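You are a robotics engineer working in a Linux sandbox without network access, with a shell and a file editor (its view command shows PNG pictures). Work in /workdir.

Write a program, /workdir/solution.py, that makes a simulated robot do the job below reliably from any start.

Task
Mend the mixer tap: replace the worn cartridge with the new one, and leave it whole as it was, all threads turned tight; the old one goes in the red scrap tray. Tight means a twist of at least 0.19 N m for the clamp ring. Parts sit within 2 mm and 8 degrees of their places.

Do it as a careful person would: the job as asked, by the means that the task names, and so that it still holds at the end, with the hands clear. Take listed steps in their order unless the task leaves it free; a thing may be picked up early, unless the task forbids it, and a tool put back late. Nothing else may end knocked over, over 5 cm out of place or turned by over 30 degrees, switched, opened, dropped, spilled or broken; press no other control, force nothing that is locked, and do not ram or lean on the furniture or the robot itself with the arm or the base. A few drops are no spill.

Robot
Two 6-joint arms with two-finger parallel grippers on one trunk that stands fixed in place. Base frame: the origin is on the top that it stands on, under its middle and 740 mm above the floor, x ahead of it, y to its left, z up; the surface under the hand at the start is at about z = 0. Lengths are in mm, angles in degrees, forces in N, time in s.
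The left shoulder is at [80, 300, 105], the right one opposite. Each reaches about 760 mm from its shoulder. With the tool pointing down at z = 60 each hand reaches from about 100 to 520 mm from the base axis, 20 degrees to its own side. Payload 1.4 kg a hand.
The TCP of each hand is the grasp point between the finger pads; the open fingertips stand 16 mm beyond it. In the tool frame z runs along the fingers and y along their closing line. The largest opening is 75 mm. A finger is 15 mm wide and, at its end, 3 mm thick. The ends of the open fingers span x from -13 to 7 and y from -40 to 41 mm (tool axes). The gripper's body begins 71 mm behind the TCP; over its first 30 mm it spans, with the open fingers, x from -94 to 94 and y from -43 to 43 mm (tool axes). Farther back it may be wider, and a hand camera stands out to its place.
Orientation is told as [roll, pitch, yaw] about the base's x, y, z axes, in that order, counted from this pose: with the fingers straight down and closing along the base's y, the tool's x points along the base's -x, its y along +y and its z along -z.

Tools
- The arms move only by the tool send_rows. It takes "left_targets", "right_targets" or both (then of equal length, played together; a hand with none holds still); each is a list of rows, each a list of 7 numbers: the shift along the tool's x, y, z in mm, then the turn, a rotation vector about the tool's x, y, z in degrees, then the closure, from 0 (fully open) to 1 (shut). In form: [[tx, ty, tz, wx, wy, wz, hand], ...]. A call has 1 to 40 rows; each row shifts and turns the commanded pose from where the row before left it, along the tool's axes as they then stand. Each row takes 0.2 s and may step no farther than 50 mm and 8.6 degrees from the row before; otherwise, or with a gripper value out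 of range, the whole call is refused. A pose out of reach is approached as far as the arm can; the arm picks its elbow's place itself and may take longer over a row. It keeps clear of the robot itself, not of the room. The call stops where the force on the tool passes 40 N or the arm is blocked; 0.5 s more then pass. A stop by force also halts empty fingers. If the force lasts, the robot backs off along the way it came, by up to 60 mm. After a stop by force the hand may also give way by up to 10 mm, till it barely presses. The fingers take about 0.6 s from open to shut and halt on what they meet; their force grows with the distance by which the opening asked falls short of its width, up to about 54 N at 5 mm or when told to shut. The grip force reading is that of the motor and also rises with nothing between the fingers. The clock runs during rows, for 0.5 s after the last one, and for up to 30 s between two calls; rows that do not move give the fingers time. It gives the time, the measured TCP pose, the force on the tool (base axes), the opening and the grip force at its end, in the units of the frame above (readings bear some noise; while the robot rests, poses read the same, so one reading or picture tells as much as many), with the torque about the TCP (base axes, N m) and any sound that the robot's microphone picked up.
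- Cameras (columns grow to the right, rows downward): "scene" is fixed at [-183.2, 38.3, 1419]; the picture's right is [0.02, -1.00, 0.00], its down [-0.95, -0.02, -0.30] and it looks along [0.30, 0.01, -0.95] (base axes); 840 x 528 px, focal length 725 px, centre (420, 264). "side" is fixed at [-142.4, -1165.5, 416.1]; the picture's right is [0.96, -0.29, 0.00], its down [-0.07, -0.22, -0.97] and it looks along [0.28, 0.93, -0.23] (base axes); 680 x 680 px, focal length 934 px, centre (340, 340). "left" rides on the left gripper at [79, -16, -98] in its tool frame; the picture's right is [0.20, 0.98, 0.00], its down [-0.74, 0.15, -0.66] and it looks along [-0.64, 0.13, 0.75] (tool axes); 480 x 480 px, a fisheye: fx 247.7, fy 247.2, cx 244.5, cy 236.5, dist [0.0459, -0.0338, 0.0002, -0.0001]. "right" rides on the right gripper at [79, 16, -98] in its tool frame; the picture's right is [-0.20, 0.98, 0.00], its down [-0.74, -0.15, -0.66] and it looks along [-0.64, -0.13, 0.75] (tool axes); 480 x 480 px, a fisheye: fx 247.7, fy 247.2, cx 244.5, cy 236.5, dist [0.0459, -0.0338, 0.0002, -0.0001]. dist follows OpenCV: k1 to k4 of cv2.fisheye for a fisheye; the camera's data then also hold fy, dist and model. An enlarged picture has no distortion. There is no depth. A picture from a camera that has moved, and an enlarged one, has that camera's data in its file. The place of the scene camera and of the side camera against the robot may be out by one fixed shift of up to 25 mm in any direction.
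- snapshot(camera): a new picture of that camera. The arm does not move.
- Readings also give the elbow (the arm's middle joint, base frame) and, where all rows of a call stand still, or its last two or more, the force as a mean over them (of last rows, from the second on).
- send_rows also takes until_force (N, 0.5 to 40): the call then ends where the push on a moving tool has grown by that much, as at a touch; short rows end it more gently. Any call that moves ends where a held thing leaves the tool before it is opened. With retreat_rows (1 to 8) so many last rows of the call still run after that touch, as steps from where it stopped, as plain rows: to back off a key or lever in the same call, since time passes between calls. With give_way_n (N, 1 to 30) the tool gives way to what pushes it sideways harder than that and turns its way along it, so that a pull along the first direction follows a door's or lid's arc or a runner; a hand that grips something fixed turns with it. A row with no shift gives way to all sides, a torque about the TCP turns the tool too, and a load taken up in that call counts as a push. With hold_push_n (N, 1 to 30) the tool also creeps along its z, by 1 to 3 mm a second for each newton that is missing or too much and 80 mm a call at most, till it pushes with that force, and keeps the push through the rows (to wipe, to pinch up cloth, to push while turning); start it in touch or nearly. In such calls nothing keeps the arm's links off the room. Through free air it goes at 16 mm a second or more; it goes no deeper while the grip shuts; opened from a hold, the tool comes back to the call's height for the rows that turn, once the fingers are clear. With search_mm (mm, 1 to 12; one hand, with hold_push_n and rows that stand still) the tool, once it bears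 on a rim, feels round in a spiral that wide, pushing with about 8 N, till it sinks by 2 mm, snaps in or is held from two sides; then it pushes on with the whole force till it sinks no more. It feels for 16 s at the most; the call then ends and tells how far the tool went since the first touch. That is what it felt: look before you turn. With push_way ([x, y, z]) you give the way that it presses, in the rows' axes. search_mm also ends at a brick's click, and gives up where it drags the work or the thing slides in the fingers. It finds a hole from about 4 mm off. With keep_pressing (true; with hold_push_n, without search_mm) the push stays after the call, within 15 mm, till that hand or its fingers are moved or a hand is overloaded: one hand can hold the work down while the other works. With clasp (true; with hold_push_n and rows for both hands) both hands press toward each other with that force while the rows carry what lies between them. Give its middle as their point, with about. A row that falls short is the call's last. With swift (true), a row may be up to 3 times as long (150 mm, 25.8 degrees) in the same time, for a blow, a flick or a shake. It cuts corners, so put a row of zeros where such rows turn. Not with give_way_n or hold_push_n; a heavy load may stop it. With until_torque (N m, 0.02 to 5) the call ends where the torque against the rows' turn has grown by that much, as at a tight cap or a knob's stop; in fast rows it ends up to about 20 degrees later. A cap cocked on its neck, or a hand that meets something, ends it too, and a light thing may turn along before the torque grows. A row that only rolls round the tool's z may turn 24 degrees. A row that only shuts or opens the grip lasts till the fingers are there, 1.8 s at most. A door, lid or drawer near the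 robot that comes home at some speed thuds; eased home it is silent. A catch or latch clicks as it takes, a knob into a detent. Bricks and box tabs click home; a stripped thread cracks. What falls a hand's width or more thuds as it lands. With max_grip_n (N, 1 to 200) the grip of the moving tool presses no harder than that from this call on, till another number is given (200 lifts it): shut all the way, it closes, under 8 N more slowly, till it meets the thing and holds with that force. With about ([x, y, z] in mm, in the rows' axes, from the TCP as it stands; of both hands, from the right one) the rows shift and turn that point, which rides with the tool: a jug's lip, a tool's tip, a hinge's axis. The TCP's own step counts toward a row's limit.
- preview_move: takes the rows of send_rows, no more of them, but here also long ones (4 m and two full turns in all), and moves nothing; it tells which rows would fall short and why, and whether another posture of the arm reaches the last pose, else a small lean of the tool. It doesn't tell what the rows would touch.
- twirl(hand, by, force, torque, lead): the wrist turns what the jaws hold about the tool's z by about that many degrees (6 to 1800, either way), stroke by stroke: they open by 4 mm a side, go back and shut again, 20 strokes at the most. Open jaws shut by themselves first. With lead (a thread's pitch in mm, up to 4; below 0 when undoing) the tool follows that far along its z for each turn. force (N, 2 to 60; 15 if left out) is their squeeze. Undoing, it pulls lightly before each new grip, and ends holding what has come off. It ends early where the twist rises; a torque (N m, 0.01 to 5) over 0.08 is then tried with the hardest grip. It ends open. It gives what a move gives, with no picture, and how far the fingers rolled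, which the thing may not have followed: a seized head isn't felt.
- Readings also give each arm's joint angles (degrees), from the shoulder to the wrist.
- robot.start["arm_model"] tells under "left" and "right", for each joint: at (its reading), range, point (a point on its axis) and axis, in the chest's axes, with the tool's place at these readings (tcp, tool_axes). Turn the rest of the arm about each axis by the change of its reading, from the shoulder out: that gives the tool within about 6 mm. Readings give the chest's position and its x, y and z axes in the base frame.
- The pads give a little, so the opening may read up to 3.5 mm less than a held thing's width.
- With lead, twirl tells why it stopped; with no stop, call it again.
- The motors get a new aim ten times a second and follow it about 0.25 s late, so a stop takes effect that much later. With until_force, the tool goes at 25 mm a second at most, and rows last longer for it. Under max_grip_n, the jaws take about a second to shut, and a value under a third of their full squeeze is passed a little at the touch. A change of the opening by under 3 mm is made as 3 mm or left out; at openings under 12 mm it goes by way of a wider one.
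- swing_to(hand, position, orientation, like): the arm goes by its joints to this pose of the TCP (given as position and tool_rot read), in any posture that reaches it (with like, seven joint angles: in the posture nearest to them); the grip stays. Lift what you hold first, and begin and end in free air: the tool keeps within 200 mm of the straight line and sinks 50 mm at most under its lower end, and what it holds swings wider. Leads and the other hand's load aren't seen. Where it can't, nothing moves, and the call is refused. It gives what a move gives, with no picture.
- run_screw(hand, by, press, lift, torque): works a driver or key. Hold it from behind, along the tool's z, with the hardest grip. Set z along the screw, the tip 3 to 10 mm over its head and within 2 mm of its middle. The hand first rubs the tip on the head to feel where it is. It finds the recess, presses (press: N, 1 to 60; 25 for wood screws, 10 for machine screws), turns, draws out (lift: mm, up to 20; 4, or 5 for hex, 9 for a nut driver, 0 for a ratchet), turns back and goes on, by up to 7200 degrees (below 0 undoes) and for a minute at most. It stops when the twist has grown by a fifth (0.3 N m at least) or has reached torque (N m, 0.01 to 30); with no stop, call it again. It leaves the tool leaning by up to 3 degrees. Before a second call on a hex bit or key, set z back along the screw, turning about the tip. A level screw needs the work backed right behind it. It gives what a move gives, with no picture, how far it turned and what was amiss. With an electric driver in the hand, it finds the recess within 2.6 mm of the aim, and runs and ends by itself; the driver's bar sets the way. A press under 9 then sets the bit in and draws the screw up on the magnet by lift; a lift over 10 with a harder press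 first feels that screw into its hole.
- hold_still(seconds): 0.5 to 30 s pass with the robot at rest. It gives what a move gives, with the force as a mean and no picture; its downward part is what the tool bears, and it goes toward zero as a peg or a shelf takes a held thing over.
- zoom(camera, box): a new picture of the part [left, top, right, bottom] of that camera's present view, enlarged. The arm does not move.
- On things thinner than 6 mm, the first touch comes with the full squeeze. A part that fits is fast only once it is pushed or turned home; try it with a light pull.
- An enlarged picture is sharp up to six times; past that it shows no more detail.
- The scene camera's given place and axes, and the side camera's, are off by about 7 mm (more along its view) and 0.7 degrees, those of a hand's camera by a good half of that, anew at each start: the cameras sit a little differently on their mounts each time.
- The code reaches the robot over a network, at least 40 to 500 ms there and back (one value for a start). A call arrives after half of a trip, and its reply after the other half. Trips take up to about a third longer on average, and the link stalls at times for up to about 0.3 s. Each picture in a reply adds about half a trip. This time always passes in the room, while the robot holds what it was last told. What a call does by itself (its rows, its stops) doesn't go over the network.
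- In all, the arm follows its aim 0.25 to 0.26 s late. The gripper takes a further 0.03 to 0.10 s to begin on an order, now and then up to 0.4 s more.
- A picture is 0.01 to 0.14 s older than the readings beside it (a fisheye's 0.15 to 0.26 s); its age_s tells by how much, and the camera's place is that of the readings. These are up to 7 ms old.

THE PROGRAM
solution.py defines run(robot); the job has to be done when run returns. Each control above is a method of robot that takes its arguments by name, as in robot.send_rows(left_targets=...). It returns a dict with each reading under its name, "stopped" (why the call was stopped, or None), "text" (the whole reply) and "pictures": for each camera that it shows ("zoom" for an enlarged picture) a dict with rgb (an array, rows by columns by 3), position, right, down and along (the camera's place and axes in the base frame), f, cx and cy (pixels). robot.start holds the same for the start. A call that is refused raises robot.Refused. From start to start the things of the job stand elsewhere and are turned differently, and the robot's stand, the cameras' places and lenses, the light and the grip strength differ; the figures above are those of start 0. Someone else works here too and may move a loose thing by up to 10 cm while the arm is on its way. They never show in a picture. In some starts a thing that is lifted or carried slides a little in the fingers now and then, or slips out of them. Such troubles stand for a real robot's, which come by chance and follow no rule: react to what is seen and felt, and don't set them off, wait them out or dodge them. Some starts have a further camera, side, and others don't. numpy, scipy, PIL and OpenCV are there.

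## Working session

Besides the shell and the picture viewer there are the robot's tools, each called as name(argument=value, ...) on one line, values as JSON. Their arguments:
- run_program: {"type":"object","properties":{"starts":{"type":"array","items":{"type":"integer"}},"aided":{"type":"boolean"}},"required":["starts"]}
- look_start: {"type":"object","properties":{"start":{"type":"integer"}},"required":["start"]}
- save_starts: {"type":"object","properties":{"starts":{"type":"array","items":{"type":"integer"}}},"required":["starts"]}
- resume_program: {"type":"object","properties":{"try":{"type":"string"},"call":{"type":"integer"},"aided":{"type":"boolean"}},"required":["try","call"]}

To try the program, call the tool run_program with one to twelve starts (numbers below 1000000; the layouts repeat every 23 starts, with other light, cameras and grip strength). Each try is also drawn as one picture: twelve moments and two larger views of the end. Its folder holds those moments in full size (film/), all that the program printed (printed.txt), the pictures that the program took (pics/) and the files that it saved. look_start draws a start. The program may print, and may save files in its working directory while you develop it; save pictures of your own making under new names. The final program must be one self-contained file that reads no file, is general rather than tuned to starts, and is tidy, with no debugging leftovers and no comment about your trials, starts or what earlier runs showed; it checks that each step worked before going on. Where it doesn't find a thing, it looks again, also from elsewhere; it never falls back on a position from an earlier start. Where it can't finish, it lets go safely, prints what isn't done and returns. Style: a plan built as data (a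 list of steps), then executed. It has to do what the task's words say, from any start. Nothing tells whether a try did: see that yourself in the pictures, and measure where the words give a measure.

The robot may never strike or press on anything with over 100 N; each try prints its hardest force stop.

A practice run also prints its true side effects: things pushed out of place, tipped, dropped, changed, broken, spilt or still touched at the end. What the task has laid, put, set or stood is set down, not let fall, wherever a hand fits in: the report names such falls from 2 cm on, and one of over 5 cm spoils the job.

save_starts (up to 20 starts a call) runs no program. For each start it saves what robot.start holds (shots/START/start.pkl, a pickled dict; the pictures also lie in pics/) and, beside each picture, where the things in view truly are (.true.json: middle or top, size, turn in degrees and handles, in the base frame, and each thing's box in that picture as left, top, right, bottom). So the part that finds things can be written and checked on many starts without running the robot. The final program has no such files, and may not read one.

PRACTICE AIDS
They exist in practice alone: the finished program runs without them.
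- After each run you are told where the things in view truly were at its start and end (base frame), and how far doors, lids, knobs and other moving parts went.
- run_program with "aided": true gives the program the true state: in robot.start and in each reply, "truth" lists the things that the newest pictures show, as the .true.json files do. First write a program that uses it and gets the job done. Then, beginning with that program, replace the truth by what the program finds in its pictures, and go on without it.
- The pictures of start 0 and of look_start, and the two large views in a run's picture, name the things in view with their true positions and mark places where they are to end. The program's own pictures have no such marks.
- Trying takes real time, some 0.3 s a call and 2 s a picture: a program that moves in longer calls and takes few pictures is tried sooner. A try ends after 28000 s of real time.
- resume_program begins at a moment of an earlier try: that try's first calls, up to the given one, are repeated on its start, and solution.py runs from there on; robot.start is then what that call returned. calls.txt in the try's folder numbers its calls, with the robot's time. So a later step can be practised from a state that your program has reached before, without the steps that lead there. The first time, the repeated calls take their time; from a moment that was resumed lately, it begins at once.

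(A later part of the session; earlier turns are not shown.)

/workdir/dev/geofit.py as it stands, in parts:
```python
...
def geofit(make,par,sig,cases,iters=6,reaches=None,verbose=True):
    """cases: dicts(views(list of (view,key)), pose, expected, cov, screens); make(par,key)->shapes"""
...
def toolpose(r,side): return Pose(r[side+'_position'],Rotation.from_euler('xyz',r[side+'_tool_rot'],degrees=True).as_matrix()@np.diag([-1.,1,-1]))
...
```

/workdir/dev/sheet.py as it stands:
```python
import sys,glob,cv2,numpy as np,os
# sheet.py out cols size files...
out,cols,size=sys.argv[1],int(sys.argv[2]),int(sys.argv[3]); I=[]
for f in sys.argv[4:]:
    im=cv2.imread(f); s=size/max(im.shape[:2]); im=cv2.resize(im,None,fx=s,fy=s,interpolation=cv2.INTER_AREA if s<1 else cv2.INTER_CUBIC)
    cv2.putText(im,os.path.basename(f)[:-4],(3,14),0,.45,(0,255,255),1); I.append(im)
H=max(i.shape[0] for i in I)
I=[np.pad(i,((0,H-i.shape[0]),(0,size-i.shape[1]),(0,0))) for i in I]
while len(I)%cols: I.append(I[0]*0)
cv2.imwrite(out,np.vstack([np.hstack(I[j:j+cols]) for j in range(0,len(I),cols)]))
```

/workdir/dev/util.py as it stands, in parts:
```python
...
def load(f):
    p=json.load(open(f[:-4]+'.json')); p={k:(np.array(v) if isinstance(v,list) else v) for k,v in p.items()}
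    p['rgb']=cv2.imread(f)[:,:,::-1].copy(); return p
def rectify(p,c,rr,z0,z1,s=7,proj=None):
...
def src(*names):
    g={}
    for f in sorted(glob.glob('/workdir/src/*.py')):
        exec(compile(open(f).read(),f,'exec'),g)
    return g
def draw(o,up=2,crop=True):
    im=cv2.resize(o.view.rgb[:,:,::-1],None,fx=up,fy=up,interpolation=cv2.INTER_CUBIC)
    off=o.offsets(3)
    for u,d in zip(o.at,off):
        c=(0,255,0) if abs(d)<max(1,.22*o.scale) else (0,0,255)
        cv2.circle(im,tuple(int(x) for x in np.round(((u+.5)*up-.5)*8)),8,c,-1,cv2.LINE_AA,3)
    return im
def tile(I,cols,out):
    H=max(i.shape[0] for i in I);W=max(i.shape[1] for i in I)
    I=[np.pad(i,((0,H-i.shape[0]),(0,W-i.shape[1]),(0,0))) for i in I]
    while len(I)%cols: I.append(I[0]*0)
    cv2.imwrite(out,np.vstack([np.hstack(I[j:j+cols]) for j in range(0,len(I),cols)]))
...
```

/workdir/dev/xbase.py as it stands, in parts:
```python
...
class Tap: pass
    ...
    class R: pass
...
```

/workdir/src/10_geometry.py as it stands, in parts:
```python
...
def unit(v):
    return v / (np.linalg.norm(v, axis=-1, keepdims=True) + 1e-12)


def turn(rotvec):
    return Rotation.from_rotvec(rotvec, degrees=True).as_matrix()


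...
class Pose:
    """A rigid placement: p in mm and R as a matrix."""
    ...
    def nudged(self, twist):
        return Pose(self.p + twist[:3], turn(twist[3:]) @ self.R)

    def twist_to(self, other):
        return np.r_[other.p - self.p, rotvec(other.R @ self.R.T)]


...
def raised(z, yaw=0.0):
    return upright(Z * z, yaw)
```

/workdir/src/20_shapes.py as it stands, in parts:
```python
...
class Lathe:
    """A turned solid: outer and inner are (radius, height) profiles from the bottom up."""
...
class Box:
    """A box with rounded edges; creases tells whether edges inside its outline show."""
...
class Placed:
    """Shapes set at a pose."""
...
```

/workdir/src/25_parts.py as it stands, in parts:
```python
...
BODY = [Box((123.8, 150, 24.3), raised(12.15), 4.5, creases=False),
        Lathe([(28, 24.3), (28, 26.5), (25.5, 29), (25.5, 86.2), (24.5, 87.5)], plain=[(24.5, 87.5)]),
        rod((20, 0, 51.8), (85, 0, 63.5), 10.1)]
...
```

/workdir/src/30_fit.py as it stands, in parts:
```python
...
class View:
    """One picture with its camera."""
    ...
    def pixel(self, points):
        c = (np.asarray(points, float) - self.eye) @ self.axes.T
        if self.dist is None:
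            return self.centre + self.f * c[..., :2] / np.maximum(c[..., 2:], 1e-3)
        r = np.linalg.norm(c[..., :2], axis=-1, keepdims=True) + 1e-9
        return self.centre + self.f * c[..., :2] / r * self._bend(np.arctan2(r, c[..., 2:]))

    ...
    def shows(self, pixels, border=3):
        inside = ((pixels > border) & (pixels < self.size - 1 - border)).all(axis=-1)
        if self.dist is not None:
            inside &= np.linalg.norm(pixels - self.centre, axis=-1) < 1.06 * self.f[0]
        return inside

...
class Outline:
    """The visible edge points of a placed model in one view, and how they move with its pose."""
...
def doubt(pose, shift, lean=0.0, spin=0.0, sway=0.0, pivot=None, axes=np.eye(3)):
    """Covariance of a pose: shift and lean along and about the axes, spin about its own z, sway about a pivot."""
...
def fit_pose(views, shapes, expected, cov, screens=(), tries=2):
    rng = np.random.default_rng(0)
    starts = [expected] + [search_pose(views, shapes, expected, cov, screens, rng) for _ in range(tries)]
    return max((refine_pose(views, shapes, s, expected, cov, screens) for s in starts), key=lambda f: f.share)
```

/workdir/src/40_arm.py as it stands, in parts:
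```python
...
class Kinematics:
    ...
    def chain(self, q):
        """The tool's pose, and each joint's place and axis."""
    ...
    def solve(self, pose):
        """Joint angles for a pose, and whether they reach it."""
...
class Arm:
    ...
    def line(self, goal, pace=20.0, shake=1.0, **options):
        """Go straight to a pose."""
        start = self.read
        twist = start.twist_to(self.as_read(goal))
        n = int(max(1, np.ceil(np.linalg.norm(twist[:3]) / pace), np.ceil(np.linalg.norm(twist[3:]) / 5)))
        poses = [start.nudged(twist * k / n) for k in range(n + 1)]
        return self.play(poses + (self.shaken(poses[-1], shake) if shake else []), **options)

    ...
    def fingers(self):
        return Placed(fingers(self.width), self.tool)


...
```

resume_program(try="014_start21", call=283, aided=true)

```text
start 21: the program ran to its end; ended at 639 s after 50 calls; force stops 0; side effects: none; picture: runs/015_start21/film.png
truly, at the start (base frame, mm): mixer tap body middle [269.0, -124.0, 58.0], turned -76.0 degrees; new cartridge middle [265.0, -301.0, 38.0], turned -18.0 degrees; dome cover middle [296.0, -117.0, 113.0], turned -76.0 degrees; tap lever middle [269.0, -124.0, 146.0], turned -76.0 degrees; scrap top [362.0, -341.0, 12.0], turned -89.0 degrees; red scrap tray middle [362.0, -341.0, 22.0], turned -89.0 degrees; mixer tap board middle [319.0, -147.0, 12.0], turned -89.0 degrees; mixer tap leaflet middle [656.0, 213.0, 133.0], turned -94.0 degrees; green t-shirt middle [361.0, -652.0, 32.0], its own corners (two of the hem, then the upper outer ends) [[365.0, -731.0, 1.0], [357.0, -659.0, 1.0], [459.0, -603.0, 1.0], [284.0, -707.0, 1.0]], the middle of its top edge [383.0, -568.0, 5.0], 20% lying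 open
truly, at the end (base frame, mm): mixer tap body middle [270.0, -125.0, 58.0], turned -76.0 degrees; new cartridge middle [265.0, -301.0, 38.0], turned -18.0 degrees; clamp ring middle [407.0, -57.0, 21.0], turned -111.0 degrees; dome cover middle [313.0, 18.0, 25.0], turned -75.0 degrees; tap lever middle [189.0, -22.0, 23.0], turned -76.0 degrees; worn cartridge middle [371.0, -337.0, 42.0], turned -97.0 degrees; scrap top [363.0, -342.0, 12.0], turned -89.0 degrees; red scrap tray middle [363.0, -342.0, 22.0], turned -89.0 degrees; mixer tap board middle [319.0, -147.0, 12.0], turned -89.0 degrees; mixer tap leaflet middle [656.0, 213.0, 133.0], turned -94.0 degrees; green t-shirt middle [361.0, -652.0, 32.0], its own corners (two of the hem, then the upper outer ends) [[365.0, -731.0, 1.0], [357.0, -659.0, 1.0], [459.0, -603.0, 1.0], [284.0, -707.0, 1.0]], the middle of its top edge [383.0, -568.0, 5.0], 20% lying open
```

```bash
cd /workdir; cat runs/015_start21/log.txt | cut -c1-200; tail -1 runs/015_start21/calls.txt; python3 dev/sheet.py v/a.png 5 380 runs/015_start21/pics/*_zoom.png
```

```text
down t 532.1 [ 356.8 -340.1   73.8] F [ 0.3 -0.3  1.7] T [0.0, 0.0, 0.04] w 8.0 46.1 | stopped in row 9 (right hand): the force on the tool changed by as muc []
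25.964805234994834
bore share 0.83 [1.  0.8 0.6] [ 294.7 -120.     8.2] moved [-0.6  1.  -0.   0.   0.   0.1]
9.889429254274958
bore share 0.78 [0.8 0.8 0.6] [ 292.9 -121.1    8.5] moved [-1.5 -1.1  0.3  0.   0.2  0.1]
8.867992491938395
bore share 0.90 [0.9 0.9 0.8] [ 292.4 -121.8    8.7] moved [-0.5 -0.9  0.2  0.1  0.   0. ]
8.865244423303096
bore share 0.84 [0.9 0.8 0.5] [ 292.6 -119.8    9.6] moved [ 0.4  2.4  1.  -0.2  0.1  0.2]
3.8016439999273217
bore share 0.85 [0.9 0.8 0.5] [ 292.9 -121.4   10.3] moved [ 0.5 -2.3  0.7  0.4  0.2 -0.3]
0.5019670422345968
bore share 0.80 [0.8 0.8 0.6] [ 292.9 -121.6   10.6] moved [ 0.3 -0.2  0.3 -0.   0.2  0. ]
10.53989093127251
bore share 0.90 [1.  0.9 0.7] [ 291.2 -122.3    7.2] moved [-2.7 -0.5 -3.4 -0.1 -0.6 -0.1]
23.23743069939033
21.951715328548573
33.02970236566507
26.723907068064506
23.250145730751626
21.980674591550596
saved s4 638.5
333 638.5 s send_rows
```

View /workdir/v/a.png

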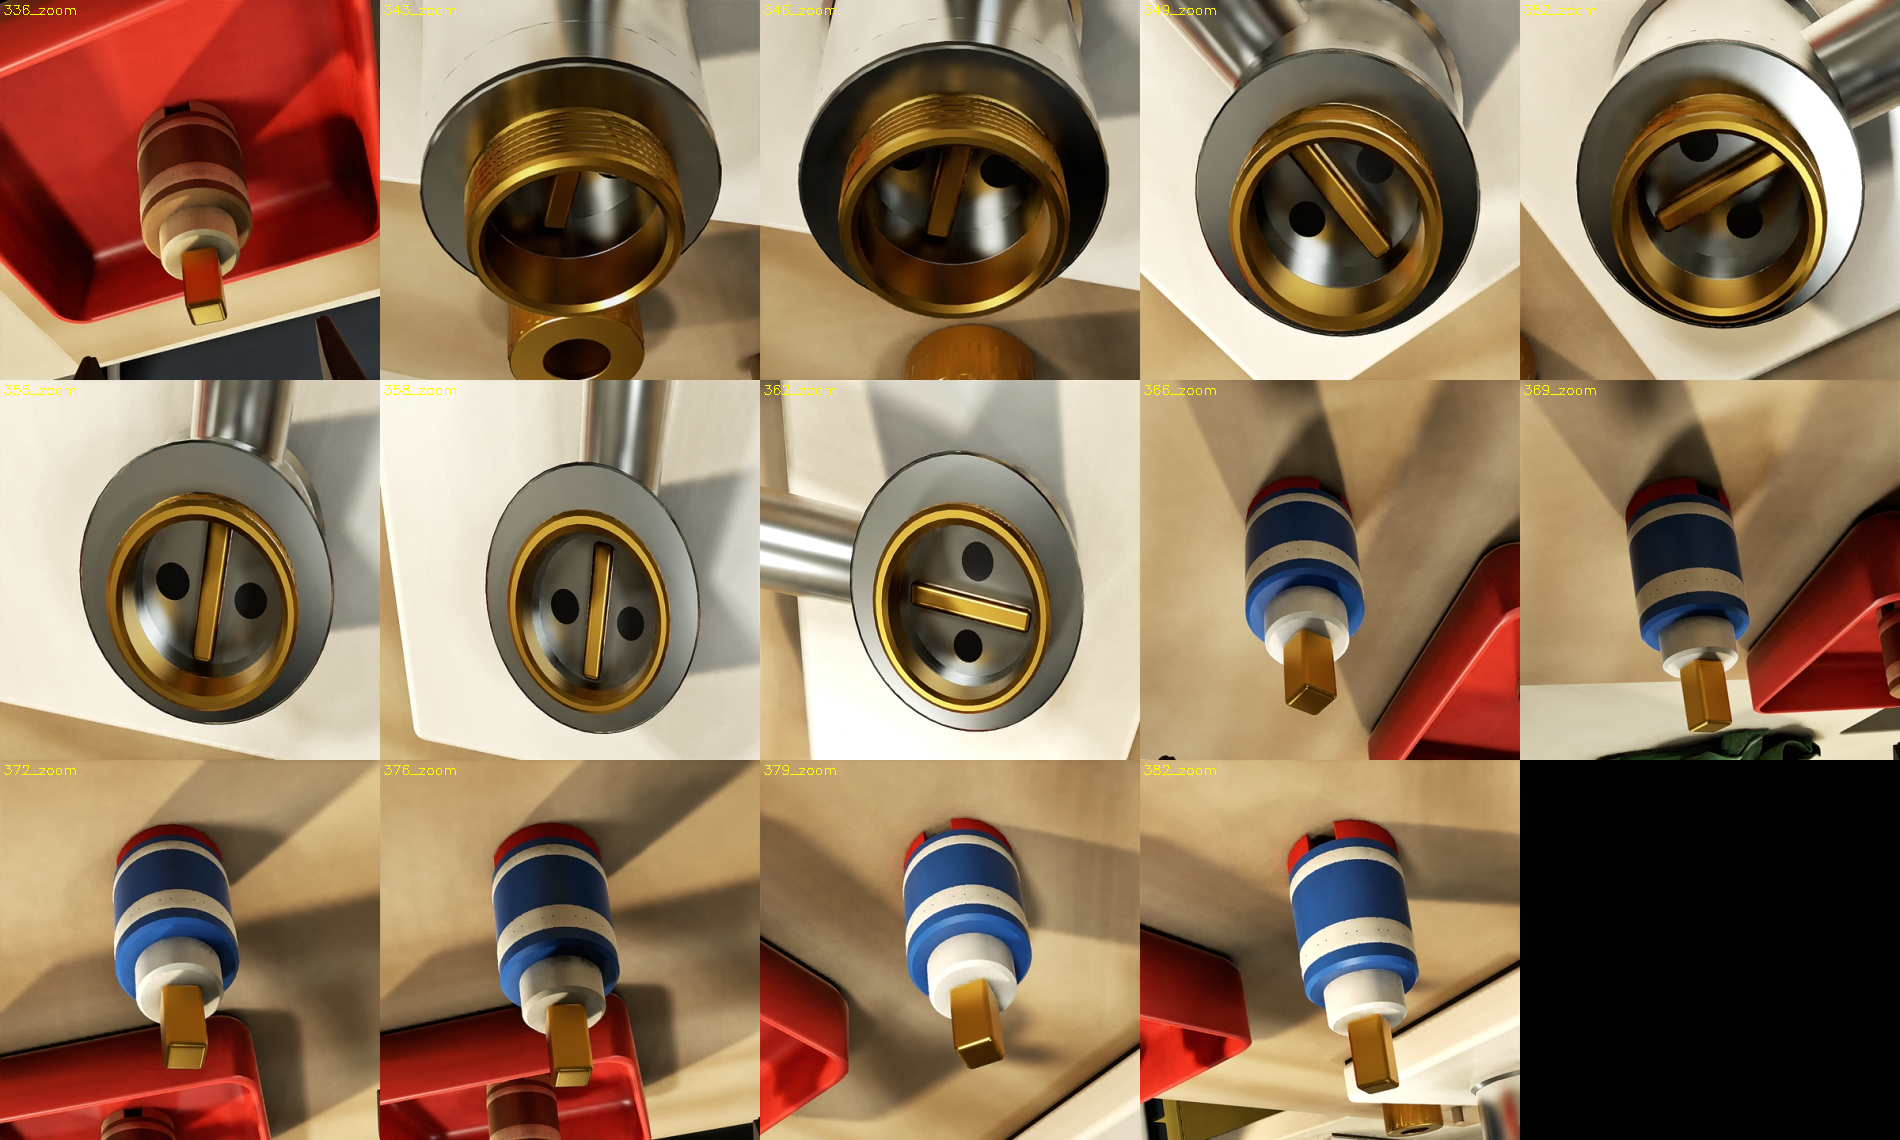

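```bash
cd /workdir
cat > dev/t7.py <<'EOF'
from util import *
globals().update(src())
from scipy.optimize import least_squares
for s in (21,3,10):
    st=pickle.load(open(f'shots/{s}/start.pkl','rb')); k=Kinematics(st,'right')
    L=[l for l in pickle.load(open(f'runs/011_start{s}/log.pkl','rb')) if l['tag']=='s']
    rd=[Pose(*l['read']) for l in L]; q=[k.solve(r)[0] for r in rd]; rel=[Pose(*l['rel']) for l in L]; true=Pose(*L[0]['true'])
    def res(x):
        out=[]; tap=true.nudged(np.r_[x[6:9],0,0,x[9]])*raised(120)
        for a,r,e in zip(q,rd,rel):
            T=k.chain(a+x[:6])[0]*Pose(x[10:13],turn(x[13:16]))
            out.append(tap.twist_to(T*e*raised(120)))
        return np.array(out)
    for sg in ([5,5,.01,.01,.01,.01],[5,5,10,.01,.01,.01],[5,5,10,.5,.5,.01]):
        f=least_squares(lambda x:np.r_[(res(x)/[.5,.5,.5,.2,.2,.3]).ravel(),x/np.r_[.5,1,1,2,2,4,10,10,2,5,sg]],np.zeros(16),loss='soft_l1')
        r=res(f.x); print(s,'rms',r.std(0),'x',f.x)
EOF
python3 dev/t7.py
cat >> dev/geofit.py <<'EOF'
def mkview(d):
    v=View.__new__(View); v.__dict__.update(d); v.smooth=cv2.GaussianBlur(v.rgb.astype(np.float32),(0,0),.8); return v
def logs(path,*tags):
    out=[]
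    for l in pickle.load(open(f'/workdir/runs/{path}/log.pkl','rb')):
        if tags and l['tag'] not in tags: continue
        l['views']=[mkview(v) for v in l['views']]
        for k,v in l.items():
            if isinstance(v,tuple) and len(v)==2 and np.shape(v[1])==(3,3): l[k]=Pose(*v)
        out.append(l)
    return out
EOF
cat > dev/t8.py <<'EOF'
from geofit import *
def rect(v,P,rr,z0,z1,s=8):
    return rectify(dict(position=v.eye,rgb=v.rgb),P.p,rr,z0+P.p[2],z1+P.p[2],s,lambda p,Xs:v.pixel(Xs))
I=[]
for path,tag,i in (('012_start21','ring',0),('014_start21','neck',3),('015_start21','bore',0)):
    l=logs(path,tag)[i]; I.append(rect(l['views'][1],l['pose'],32,60,150))
tile(I,3,'v/a.png')
EOF
python3 dev/t8.py
```

```text
21 rms [0.61 0.46 0.38 0.09 0.08 0.18] x [ 0.   -0.03  0.27  0.85  2.34  5.21 -0.7  -0.29 -1.05 -0.26  1.89  0.63 -0.    0.   -0.    0.  ]
21 rms [0.29 0.34 0.33 0.09 0.08 0.18] x [ 0.   -0.21  0.7   0.61  2.34  5.21 -1.67 -1.17  1.18 -0.27  1.42  0.66 -3.39  0.   -0.    0.  ]
21 rms [0.28 0.33 0.29 0.06 0.07 0.18] x [-0.   -0.16  0.65  0.66  2.24  5.33 -1.92 -0.88  1.17 -0.4   1.49  0.73 -3.44  0.16 -0.09  0.  ]
3 rms [0.54 0.47 0.37 0.09 0.07 0.21] x [-0.04  0.33 -0.23  1.78  0.6   1.28 -2.41  1.42  0.22  0.5   1.73  0.94 -0.   -0.    0.    0.  ]
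3 rms [0.24 0.26 0.32 0.09 0.07 0.21] x [-0.03  0.05  0.45  1.39  0.6   1.28 -3.64  0.34  1.97  0.51  1.2   1.02 -3.79 -0.    0.    0.  ]
3 rms [0.24 0.26 0.32 0.08 0.07 0.21] x [-0.03 -0.02  0.5   1.34  0.63  1.25 -3.58  0.25  2.01  0.54  1.12  1.01 -3.78 -0.04  0.08  0.  ]
10 rms [0.59 0.5  0.38 0.06 0.06 0.18] x [-0.05  0.28 -0.01  1.81 -0.77 -0.93 -5.84  1.59 -1.25  0.99  1.81  0.87 -0.    0.    0.   -0.  ]
10 rms [0.2  0.32 0.29 0.06 0.06 0.18] x [-0.05  0.08  0.53  1.48 -0.77 -0.91 -7.1   1.    0.98  0.98  1.28  1.03 -3.85  0.    0.   -0.  ]
10 rms [0.2  0.31 0.28 0.06 0.06 0.18] x [-0.06  0.03  0.56  1.45 -0.82 -0.87 -7.18  1.18  1.03  0.93  1.24  1.07 -3.83  0.08  0.04 -0.  ]
```

View /workdir/v/a.png

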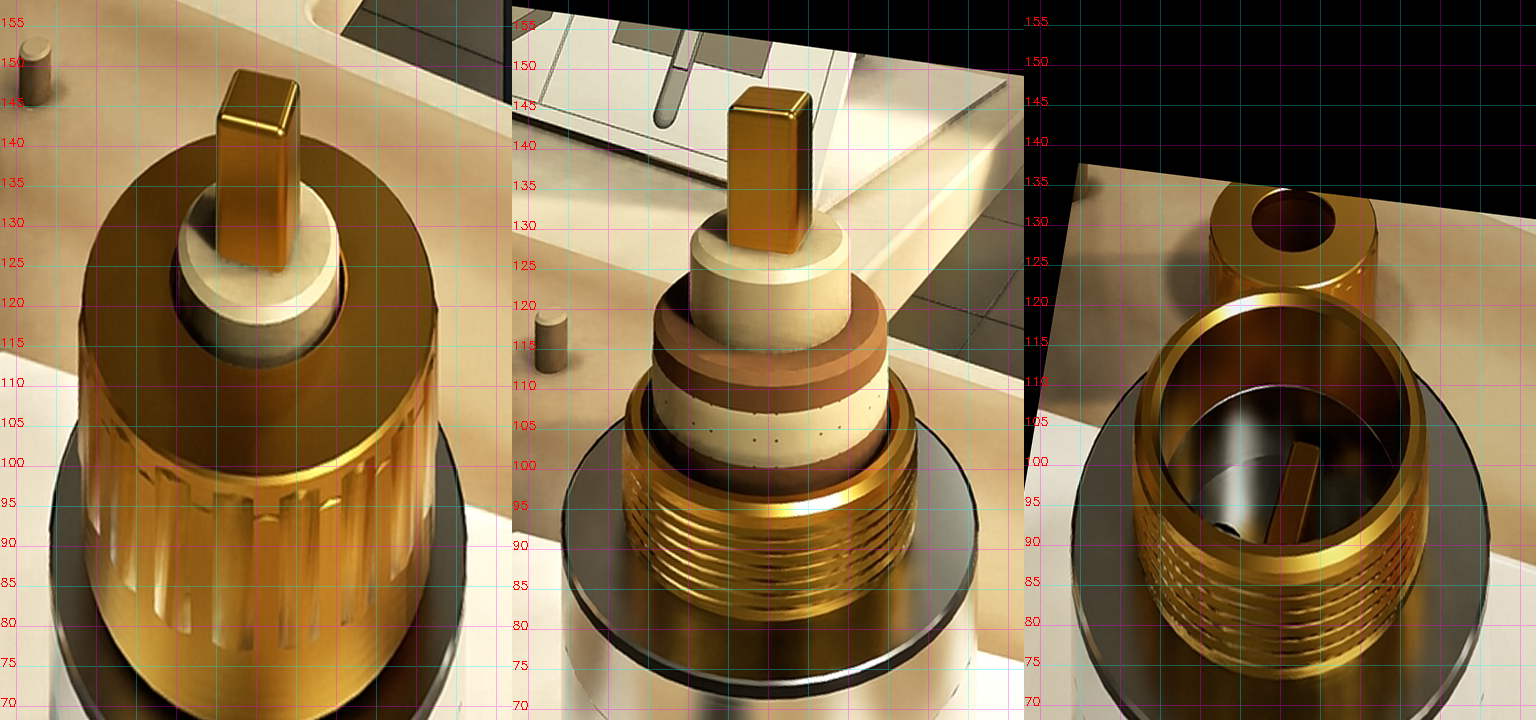

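```bash
cd /workdir; cat > dev/t9.py <<'EOF'
from geofit import *
par=dict(R=25.5,bz=87,br=24.6,bt=88,nr=18,n1=99,nt=100,nc=17,ni=15.5,
 rz=90,rr=22,r1=25,rh=26,rc=21.3,ri=11, cz=78,cr=14.5,c1=32.5,c2=34,cc=13,kr=10,k1=40.8,k2=42,kc=8.8,sw=9,st=60,sr=.7,
 f0=14.5,fz=5,l1=7,l2=9.5,l3=23.7,l4=29.7,gw=3.2,ribl=27,ribw=4,ribz=82)
def cart(p,slot):
    s=[Lathe([(p['f0'],0),(p['cr'],p['fz']),(p['cr'],p['c1']),(p['cc'],p['c2']),(p['kr'],p['c2']+.01),(p['kr'],p['k1']),(p['kc'],p['k2'])],
        lines=[(p['cr'],p[k]) for k in ('l1','l2','l3','l4')]),Box((p['sw'],p['sw'],p['st']-40),raised((p['st']+40)/2),p['sr'])]
    return s
def ring(p): return [Lathe([(p['rr'],0),(p['rr'],p['r1']),(p['rc'],p['rh'])],inner=[(18.5,0),(18.5,p['rh']-4),(p['ri'],p['rh']-3.99),(p['ri'],p['rh'])],plain=[(18.5,0),(18.5,p['rh']-4),(p['ri'],p['rh']-3.99)])]
def make(p,k):
    if k=='new': return cart(p,True)
    if k=='ringonly': return ring(p)
    s=[BODY[0],Lathe([(28, 24.3), (28, 26.5), (25.5, 29),(p['R'],p['bz']),(p['br'],p['bt']),(p['nr'],p['bt']+.01),(p['nr'],p['n1']),(p['nc'],p['nt'])],
         inner=[(0,24),(0,78),(p['ni'],78.01),(p['ni'],p['nt'])],plain=[(0,24),(0,78),(p['ni'],78.01)]),BODY[2]]
    if k=='bore': s.append(Box((p['ribl'],p['ribw'],8),raised(p['ribz']-4),.3,False))
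    if k in('neck','ring'): s.append(Placed(cart(p,False),raised(p['cz'])))
    if k=='ring': s.append(Placed(ring(p),raised(p['rz'])))
    return s
cases=[]
def add(l,key,pose,cov):
    scr=[Placed(fingers(l['width']),l['tool'])]
    f=fit_pose(l['views'],make(par,key),pose,cov,scr,tries=2); print(key,'%.2f'%f.share,end='; ')
    cases.append(dict(views=[(v,key) for v in l['views']],pose=f.pose,expected=pose,cov=cov,screens=scr))
for l in logs('012_start21','ring')[:3]+logs('009_start21','ring'): add(l,'ring',l['pose'],doubt(l['pose'],1.5,.3,.3))
for l in logs('014_start21','neck'): add(l,'neck',l['pose'],doubt(l['pose'],1.5,.3,.3))
for l in logs('015_start21','bore'): add(l,'bore',l['pose'],doubt(l['pose'],1.5,.3,.3))
for l in logs('015_start21','new'): add(l,'new',l['pose'],doubt(l['pose'],6,.4,3))
for l in logs('014_start21','ring_parked'): P=Pose(l['spot']); add(l,'ringonly',P,doubt(P,5,.4))
par=geofit(make,par,dict(cz=.05,st=.3,ribz=3),cases,7,[8,6,5,4,3,3,3,3],True)
tile([draw(Outline(c['views'][-1][0],make(par,c['views'][-1][1]),c['pose'],c['screens'],5),1) for c in [cases[i] for i in (0,2,7,10,13,17,20,-1)]],4,'v/a.png')
EOF
python3 dev/t9.py
```

```text
ring 0.66; ring 0.72; ring 0.67; ring 0.65; ring 0.66; ring 0.69; ring 0.66; neck 0.64; neck 0.63; neck 0.63; neck 0.66; neck 0.62; neck 0.62; bore 0.67; bore 0.66; bore 0.69; bore 0.66; bore 0.63; bore 0.67; bore 0.65; new 0.70; new 0.65; new 0.72; new 0.68; new 0.70; new 0.68; ringonly 0.84; 0 share 0.600
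1 share 0.744
2 share 0.786
3 share 0.823
4 share 0.849
5 share 0.850
6 share 0.851
R=25.74(0.01), bz=86.70(0.05), br=25.37(0.01), bt=88.34(0.05), nr=18.07(0.01), n1=99.16(0.05), nt=100.01(0.05), nc=17.24(0.01), ni=16.11(0.01), rz=90.34(0.06), rr=21.77(0.01), r1=25.27(0.05), rh=25.78(0.04), rc=21.39(0.02), ri=11.04(0.02), cz=78.02(0.04), cr=14.53(0.01), c1=33.05(0.05), c2=34.10(0.05), cc=13.52(0.01), kr=10.05(0.01), k1=42.09(0.05), k2=43.13(0.05), kc=9.02(0.01), sw=9.08(0.06), st=60.14(0.07), sr=1.28(0.13), f0=14.13(0.04), fz=4.71(0.06), l1=6.89(0.06), l2=9.94(0.06), l3=24.00(0.05), l4=30.03(0.05), gw=3.20(2.00), ribl=26.80(0.11), ribw=3.72(0.06), ribz=82.03(0.13)
```

View /workdir/v/a.png

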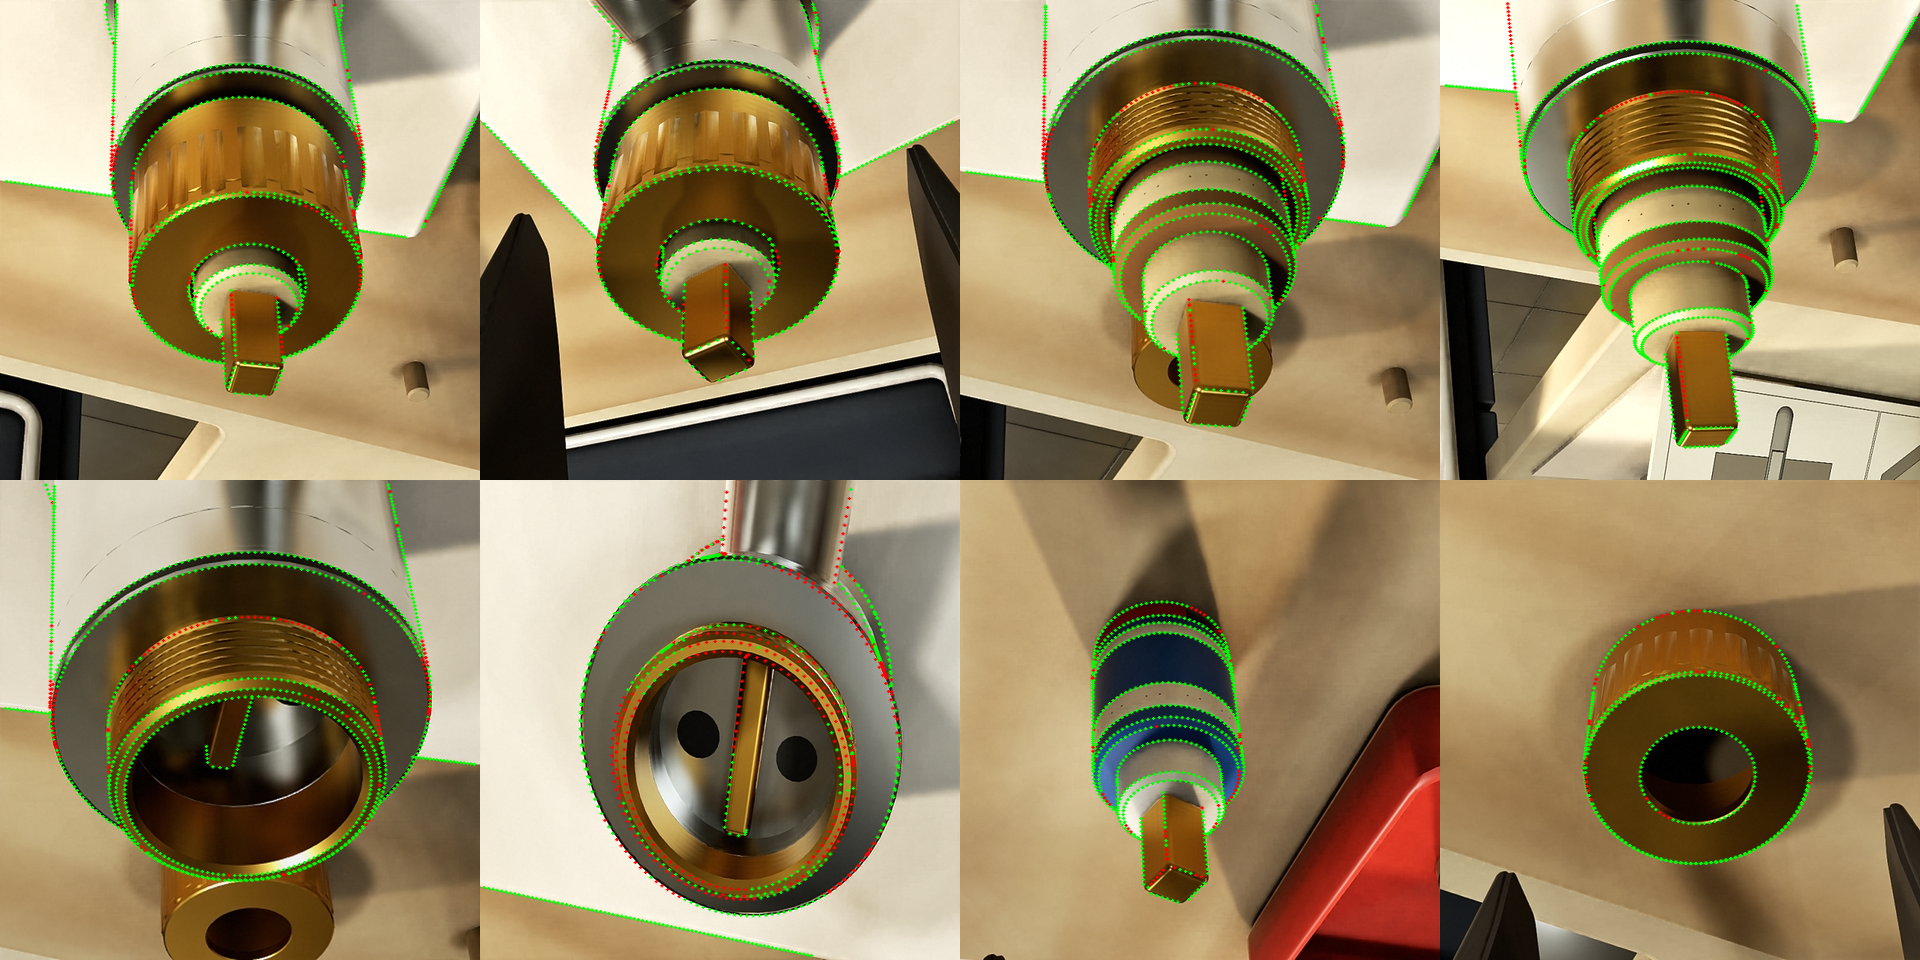

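```bash
cd /workdir
python3 dev/sheet.py v/a.png 4 480 shots/{0,1,2,3,4,5,6,8,9,11,13,14,16,17,19,22}/pics/*scene.png; python3 - <<'EOF'
import json,glob,numpy as np
for s in range(23):
    T={}
    for f in glob.glob(f'/workdir/shots/{s}/pics/*.true.json'):
        d=json.load(open(f)); d=d if isinstance(d,list) else d.get('things',d)
        for t in d: T[t['name']]=t
    if 'mixer tap board' not in T or 'dome cover' not in T: print(s,'?',list(T)); continue
    b=T['mixer tap board']; a=np.radians(b['yaw']+90); R=np.array([[np.cos(a),np.sin(a)],[-np.sin(a),np.cos(a)]])
    f=lambda n: (R@(np.array(T[n]['centre'][:2])-b['centre'][:2])).round().astype(int).tolist() if n in T else None
    print(s,b['centre'][:2],b['yaw'],'tap',f('dome cover'),T['dome cover']['yaw'],'new',f('new cartridge'),'tray',f('red scrap tray'))
EOF
```

```text
0 [330.0, -120.0] -90.0 tap [40, 12] -99.0 new [-189, -77] tray [1, -145]
1 [337.0, -162.0] -90.0 tap [-24, 52] -113.0 new [-87, -207] tray [-5, -111]
2 [316.0, -206.0] -94.0 tap [-54, 44] -96.0 new [64, -9] tray [41, -195]
3 [309.0, -189.0] -83.0 tap [-45, 63] -60.0 new [-68, -148] tray [39, -195]
4 [338.0, -143.0] -90.0 tap [-18, 43] -95.0 new [-183, 24] tray [-16, -145]
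5 [302.0, 220.0] -92.0 tap [56, 74] -85.0 new [-116, -80] tray [-69, -197]
6 [324.0, -137.0] -89.0 tap [-18, 54] -92.0 new [-43, -136] tray [41, -196]
7 [298.0, -175.0] -87.0 tap [53, 23] -92.0 new [-54, -99] tray [41, -195]
8 [321.0, -151.0] -87.0 tap [-1, -10] -86.0 new [-67, -158] tray [39, -195]
9 [299.0, -212.0] -91.0 tap [8, 60] -54.0 new [-65, -187] tray [38, -195]
10 [314.0, -210.0] -91.0 tap [-1, 43] -56.0 new [-84, -221] tray [41, -194]
11 [413.0, -180.0] -46.0 tap [-27, 74] -35.0 new [-139, -203] tray [-43, -144]
12 [317.0, -167.0] -93.0 tap [-44, 49] -76.0 new [-45, -107] tray [40, -195]
13 [328.0, -243.0] -87.0 tap [49, 1] -105.0 new [-138, -191] tray [39, -195]
14 [333.0, -196.0] -89.0 tap [-29, 71] -121.0 new [43, -62] tray [-76, -220]
15 [332.0, -127.0] -93.0 tap [18, 26] -73.0 new [-62, -140] tray [40, -194]
16 [373.0, -138.0] -48.0 tap [10, 102] -21.0 new [12, -79] tray [-177, -84]
17 [292.0, -177.0] -90.0 tap [27, 91] -84.0 new [-92, -172] tray [39, -196]
18 [311.0, -210.0] -91.0 tap [-37, 72] -88.0 new [54, -52] tray [-103, -224]
19 [330.0, -120.0] -90.0 tap [20, 16] -68.0 new [-215, -35] tray [40, -195]
20 [320.0, -207.0] -98.0 tap [-53, 17] -114.0 new [-115, -199] tray [39, -196]
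21 [319.0, -147.0] -89.0 tap [-22, 30] -76.0 new [-57, -153] tray [40, -195]
22 [325.0, -152.0] -89.0 tap [-17, 40] -105.0 new [-38, -174] tray [42, -195]
```

View /workdir/v/a.png

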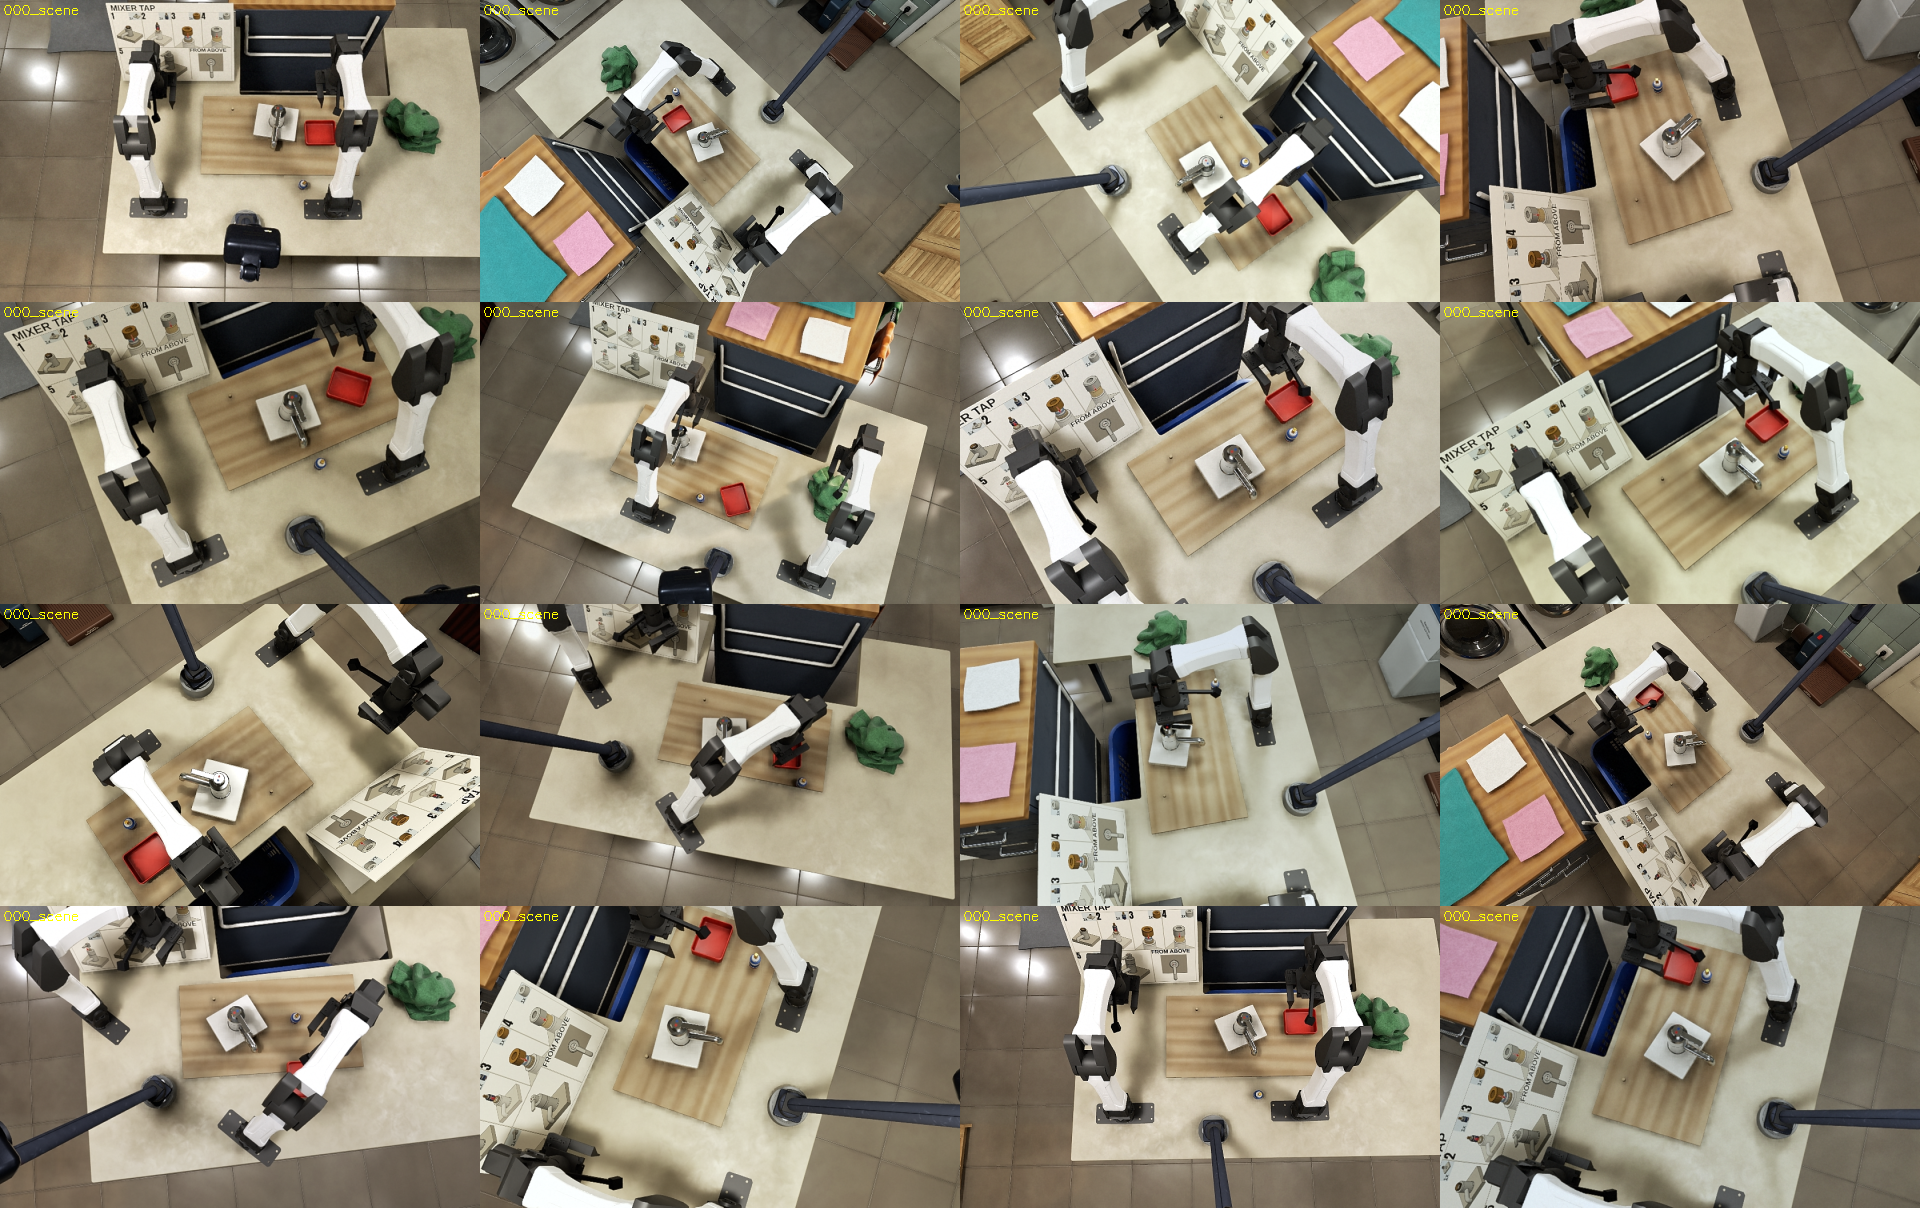

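```bash
cd /workdir; cat > dev/t10.py <<'EOF'
from geofit import *
I=[]
for s in range(23):
    st=pickle.load(open(f'shots/{s}/start.pkl','rb'))
    if 'side' not in st['pictures']: continue
    v=View(st['pictures']['side']); print(s,v.eye,v.axes[2])
    for side in ('right','left'):
        T=toolpose(st,side); d=T.R.T@unit(T.p-v.eye)
        if not v.shows(v.pixel(T((0,0,-100))),60): continue
        ax=0 if abs(d[1])>abs(d[0]) else 1
        if abs(d[1-ax])<.85: continue
        u,w=np.meshgrid(np.arange(-170,170,.7),np.arange(-330,40,.7)); P=np.zeros(u.shape+(3,)); P[...,ax]=u; P[...,2]=w
        if ax==1: P[...,0]=-44
        px=v.pixel(T(P)).astype(np.float32); im=cv2.remap(v.rgb[:,:,::-1].copy(),px[...,0],px[...,1],cv2.INTER_CUBIC); im=(255*(im/255.)**.6).astype(np.uint8)
        for k in range(-150,170,50): x=int((k+170)/.7); cv2.line(im,(x,0),(x,600),(0,255,255),1); cv2.putText(im,str(k),(x,12),0,.4,(0,0,255),1)
        for k in range(-300,40,50): y=int((k+330)/.7); cv2.line(im,(0,y),(600,y),(0,255,255),1); cv2.putText(im,str(k),(0,y),0,.4,(0,0,255),1)
        cv2.putText(im,f'{s} {side} {"xy"[ax]} {np.round(d,1)}',(5,520),0,.5,(0,0,255),1); I.append((ax,abs(d[1-ax]),im))
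I.sort(key=lambda t:-t[1])
tile([i for a,_,i in I if a==0][:3]+[i for a,_,i in I if a==1][:3],3,'v/a.png')
EOF
python3 dev/t10.py
```

```text
0 [ -142.4 -1165.5   416.1] [ 0.28  0.93 -0.23]
1 [-237.7  704.6  410. ] [ 0.65 -0.73 -0.23]
2 [-175.3  696.5  352.3] [ 0.58 -0.79 -0.17]
3 [-362.8  507.6  509.5] [ 0.73 -0.61 -0.32]
4 [-441.7 1103.5  466.6] [ 0.56 -0.8  -0.2 ]
5 [  73.1 1163.5  494.6] [ 0.28 -0.88 -0.38]
6 [-514.7  929.1  540.6] [ 0.68 -0.68 -0.27]
7 [-396.1  905.1  627.3] [ 0.59 -0.73 -0.34]
8 [-793.8 1206.5  670.4] [ 0.66 -0.7  -0.28]
9 [ -197.3 -1183.2   633.7] [ 0.36  0.83 -0.43]
10 [-111.9  758.5  359.8] [ 0.53 -0.82 -0.19]
11 [-882.7  338.6  722.2] [ 0.87 -0.28 -0.41]
12 [-775.2 1165.1  802.5] [ 0.66 -0.67 -0.35]
13 [-642.9 -989.5  444.7] [ 0.75  0.62 -0.25]
14 [  41.2 -325.1 1056.8] [ 0.23  0.16 -0.96]
15 [-285.6  822.7  956.7] [ 0.49 -0.64 -0.6 ]
16 [-954.4  254.1  678.7] [ 0.9  -0.23 -0.37]
17 [-210.8  718.9  362.3] [ 0.56 -0.81 -0.18]
18 [-159.3 -914.1  395.5] [ 0.42  0.84 -0.34]
19 [-276.1  759.5  545.6] [ 0.56 -0.75 -0.35]
20 [ -333.4 -1197.8   482.9] [ 0.47  0.84 -0.29]
21 [ -49.8 -835.9  417.5] [ 0.37  0.86 -0.36]
22 [-1142.7  1503.    611.2] [ 0.68 -0.71 -0.19]
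```

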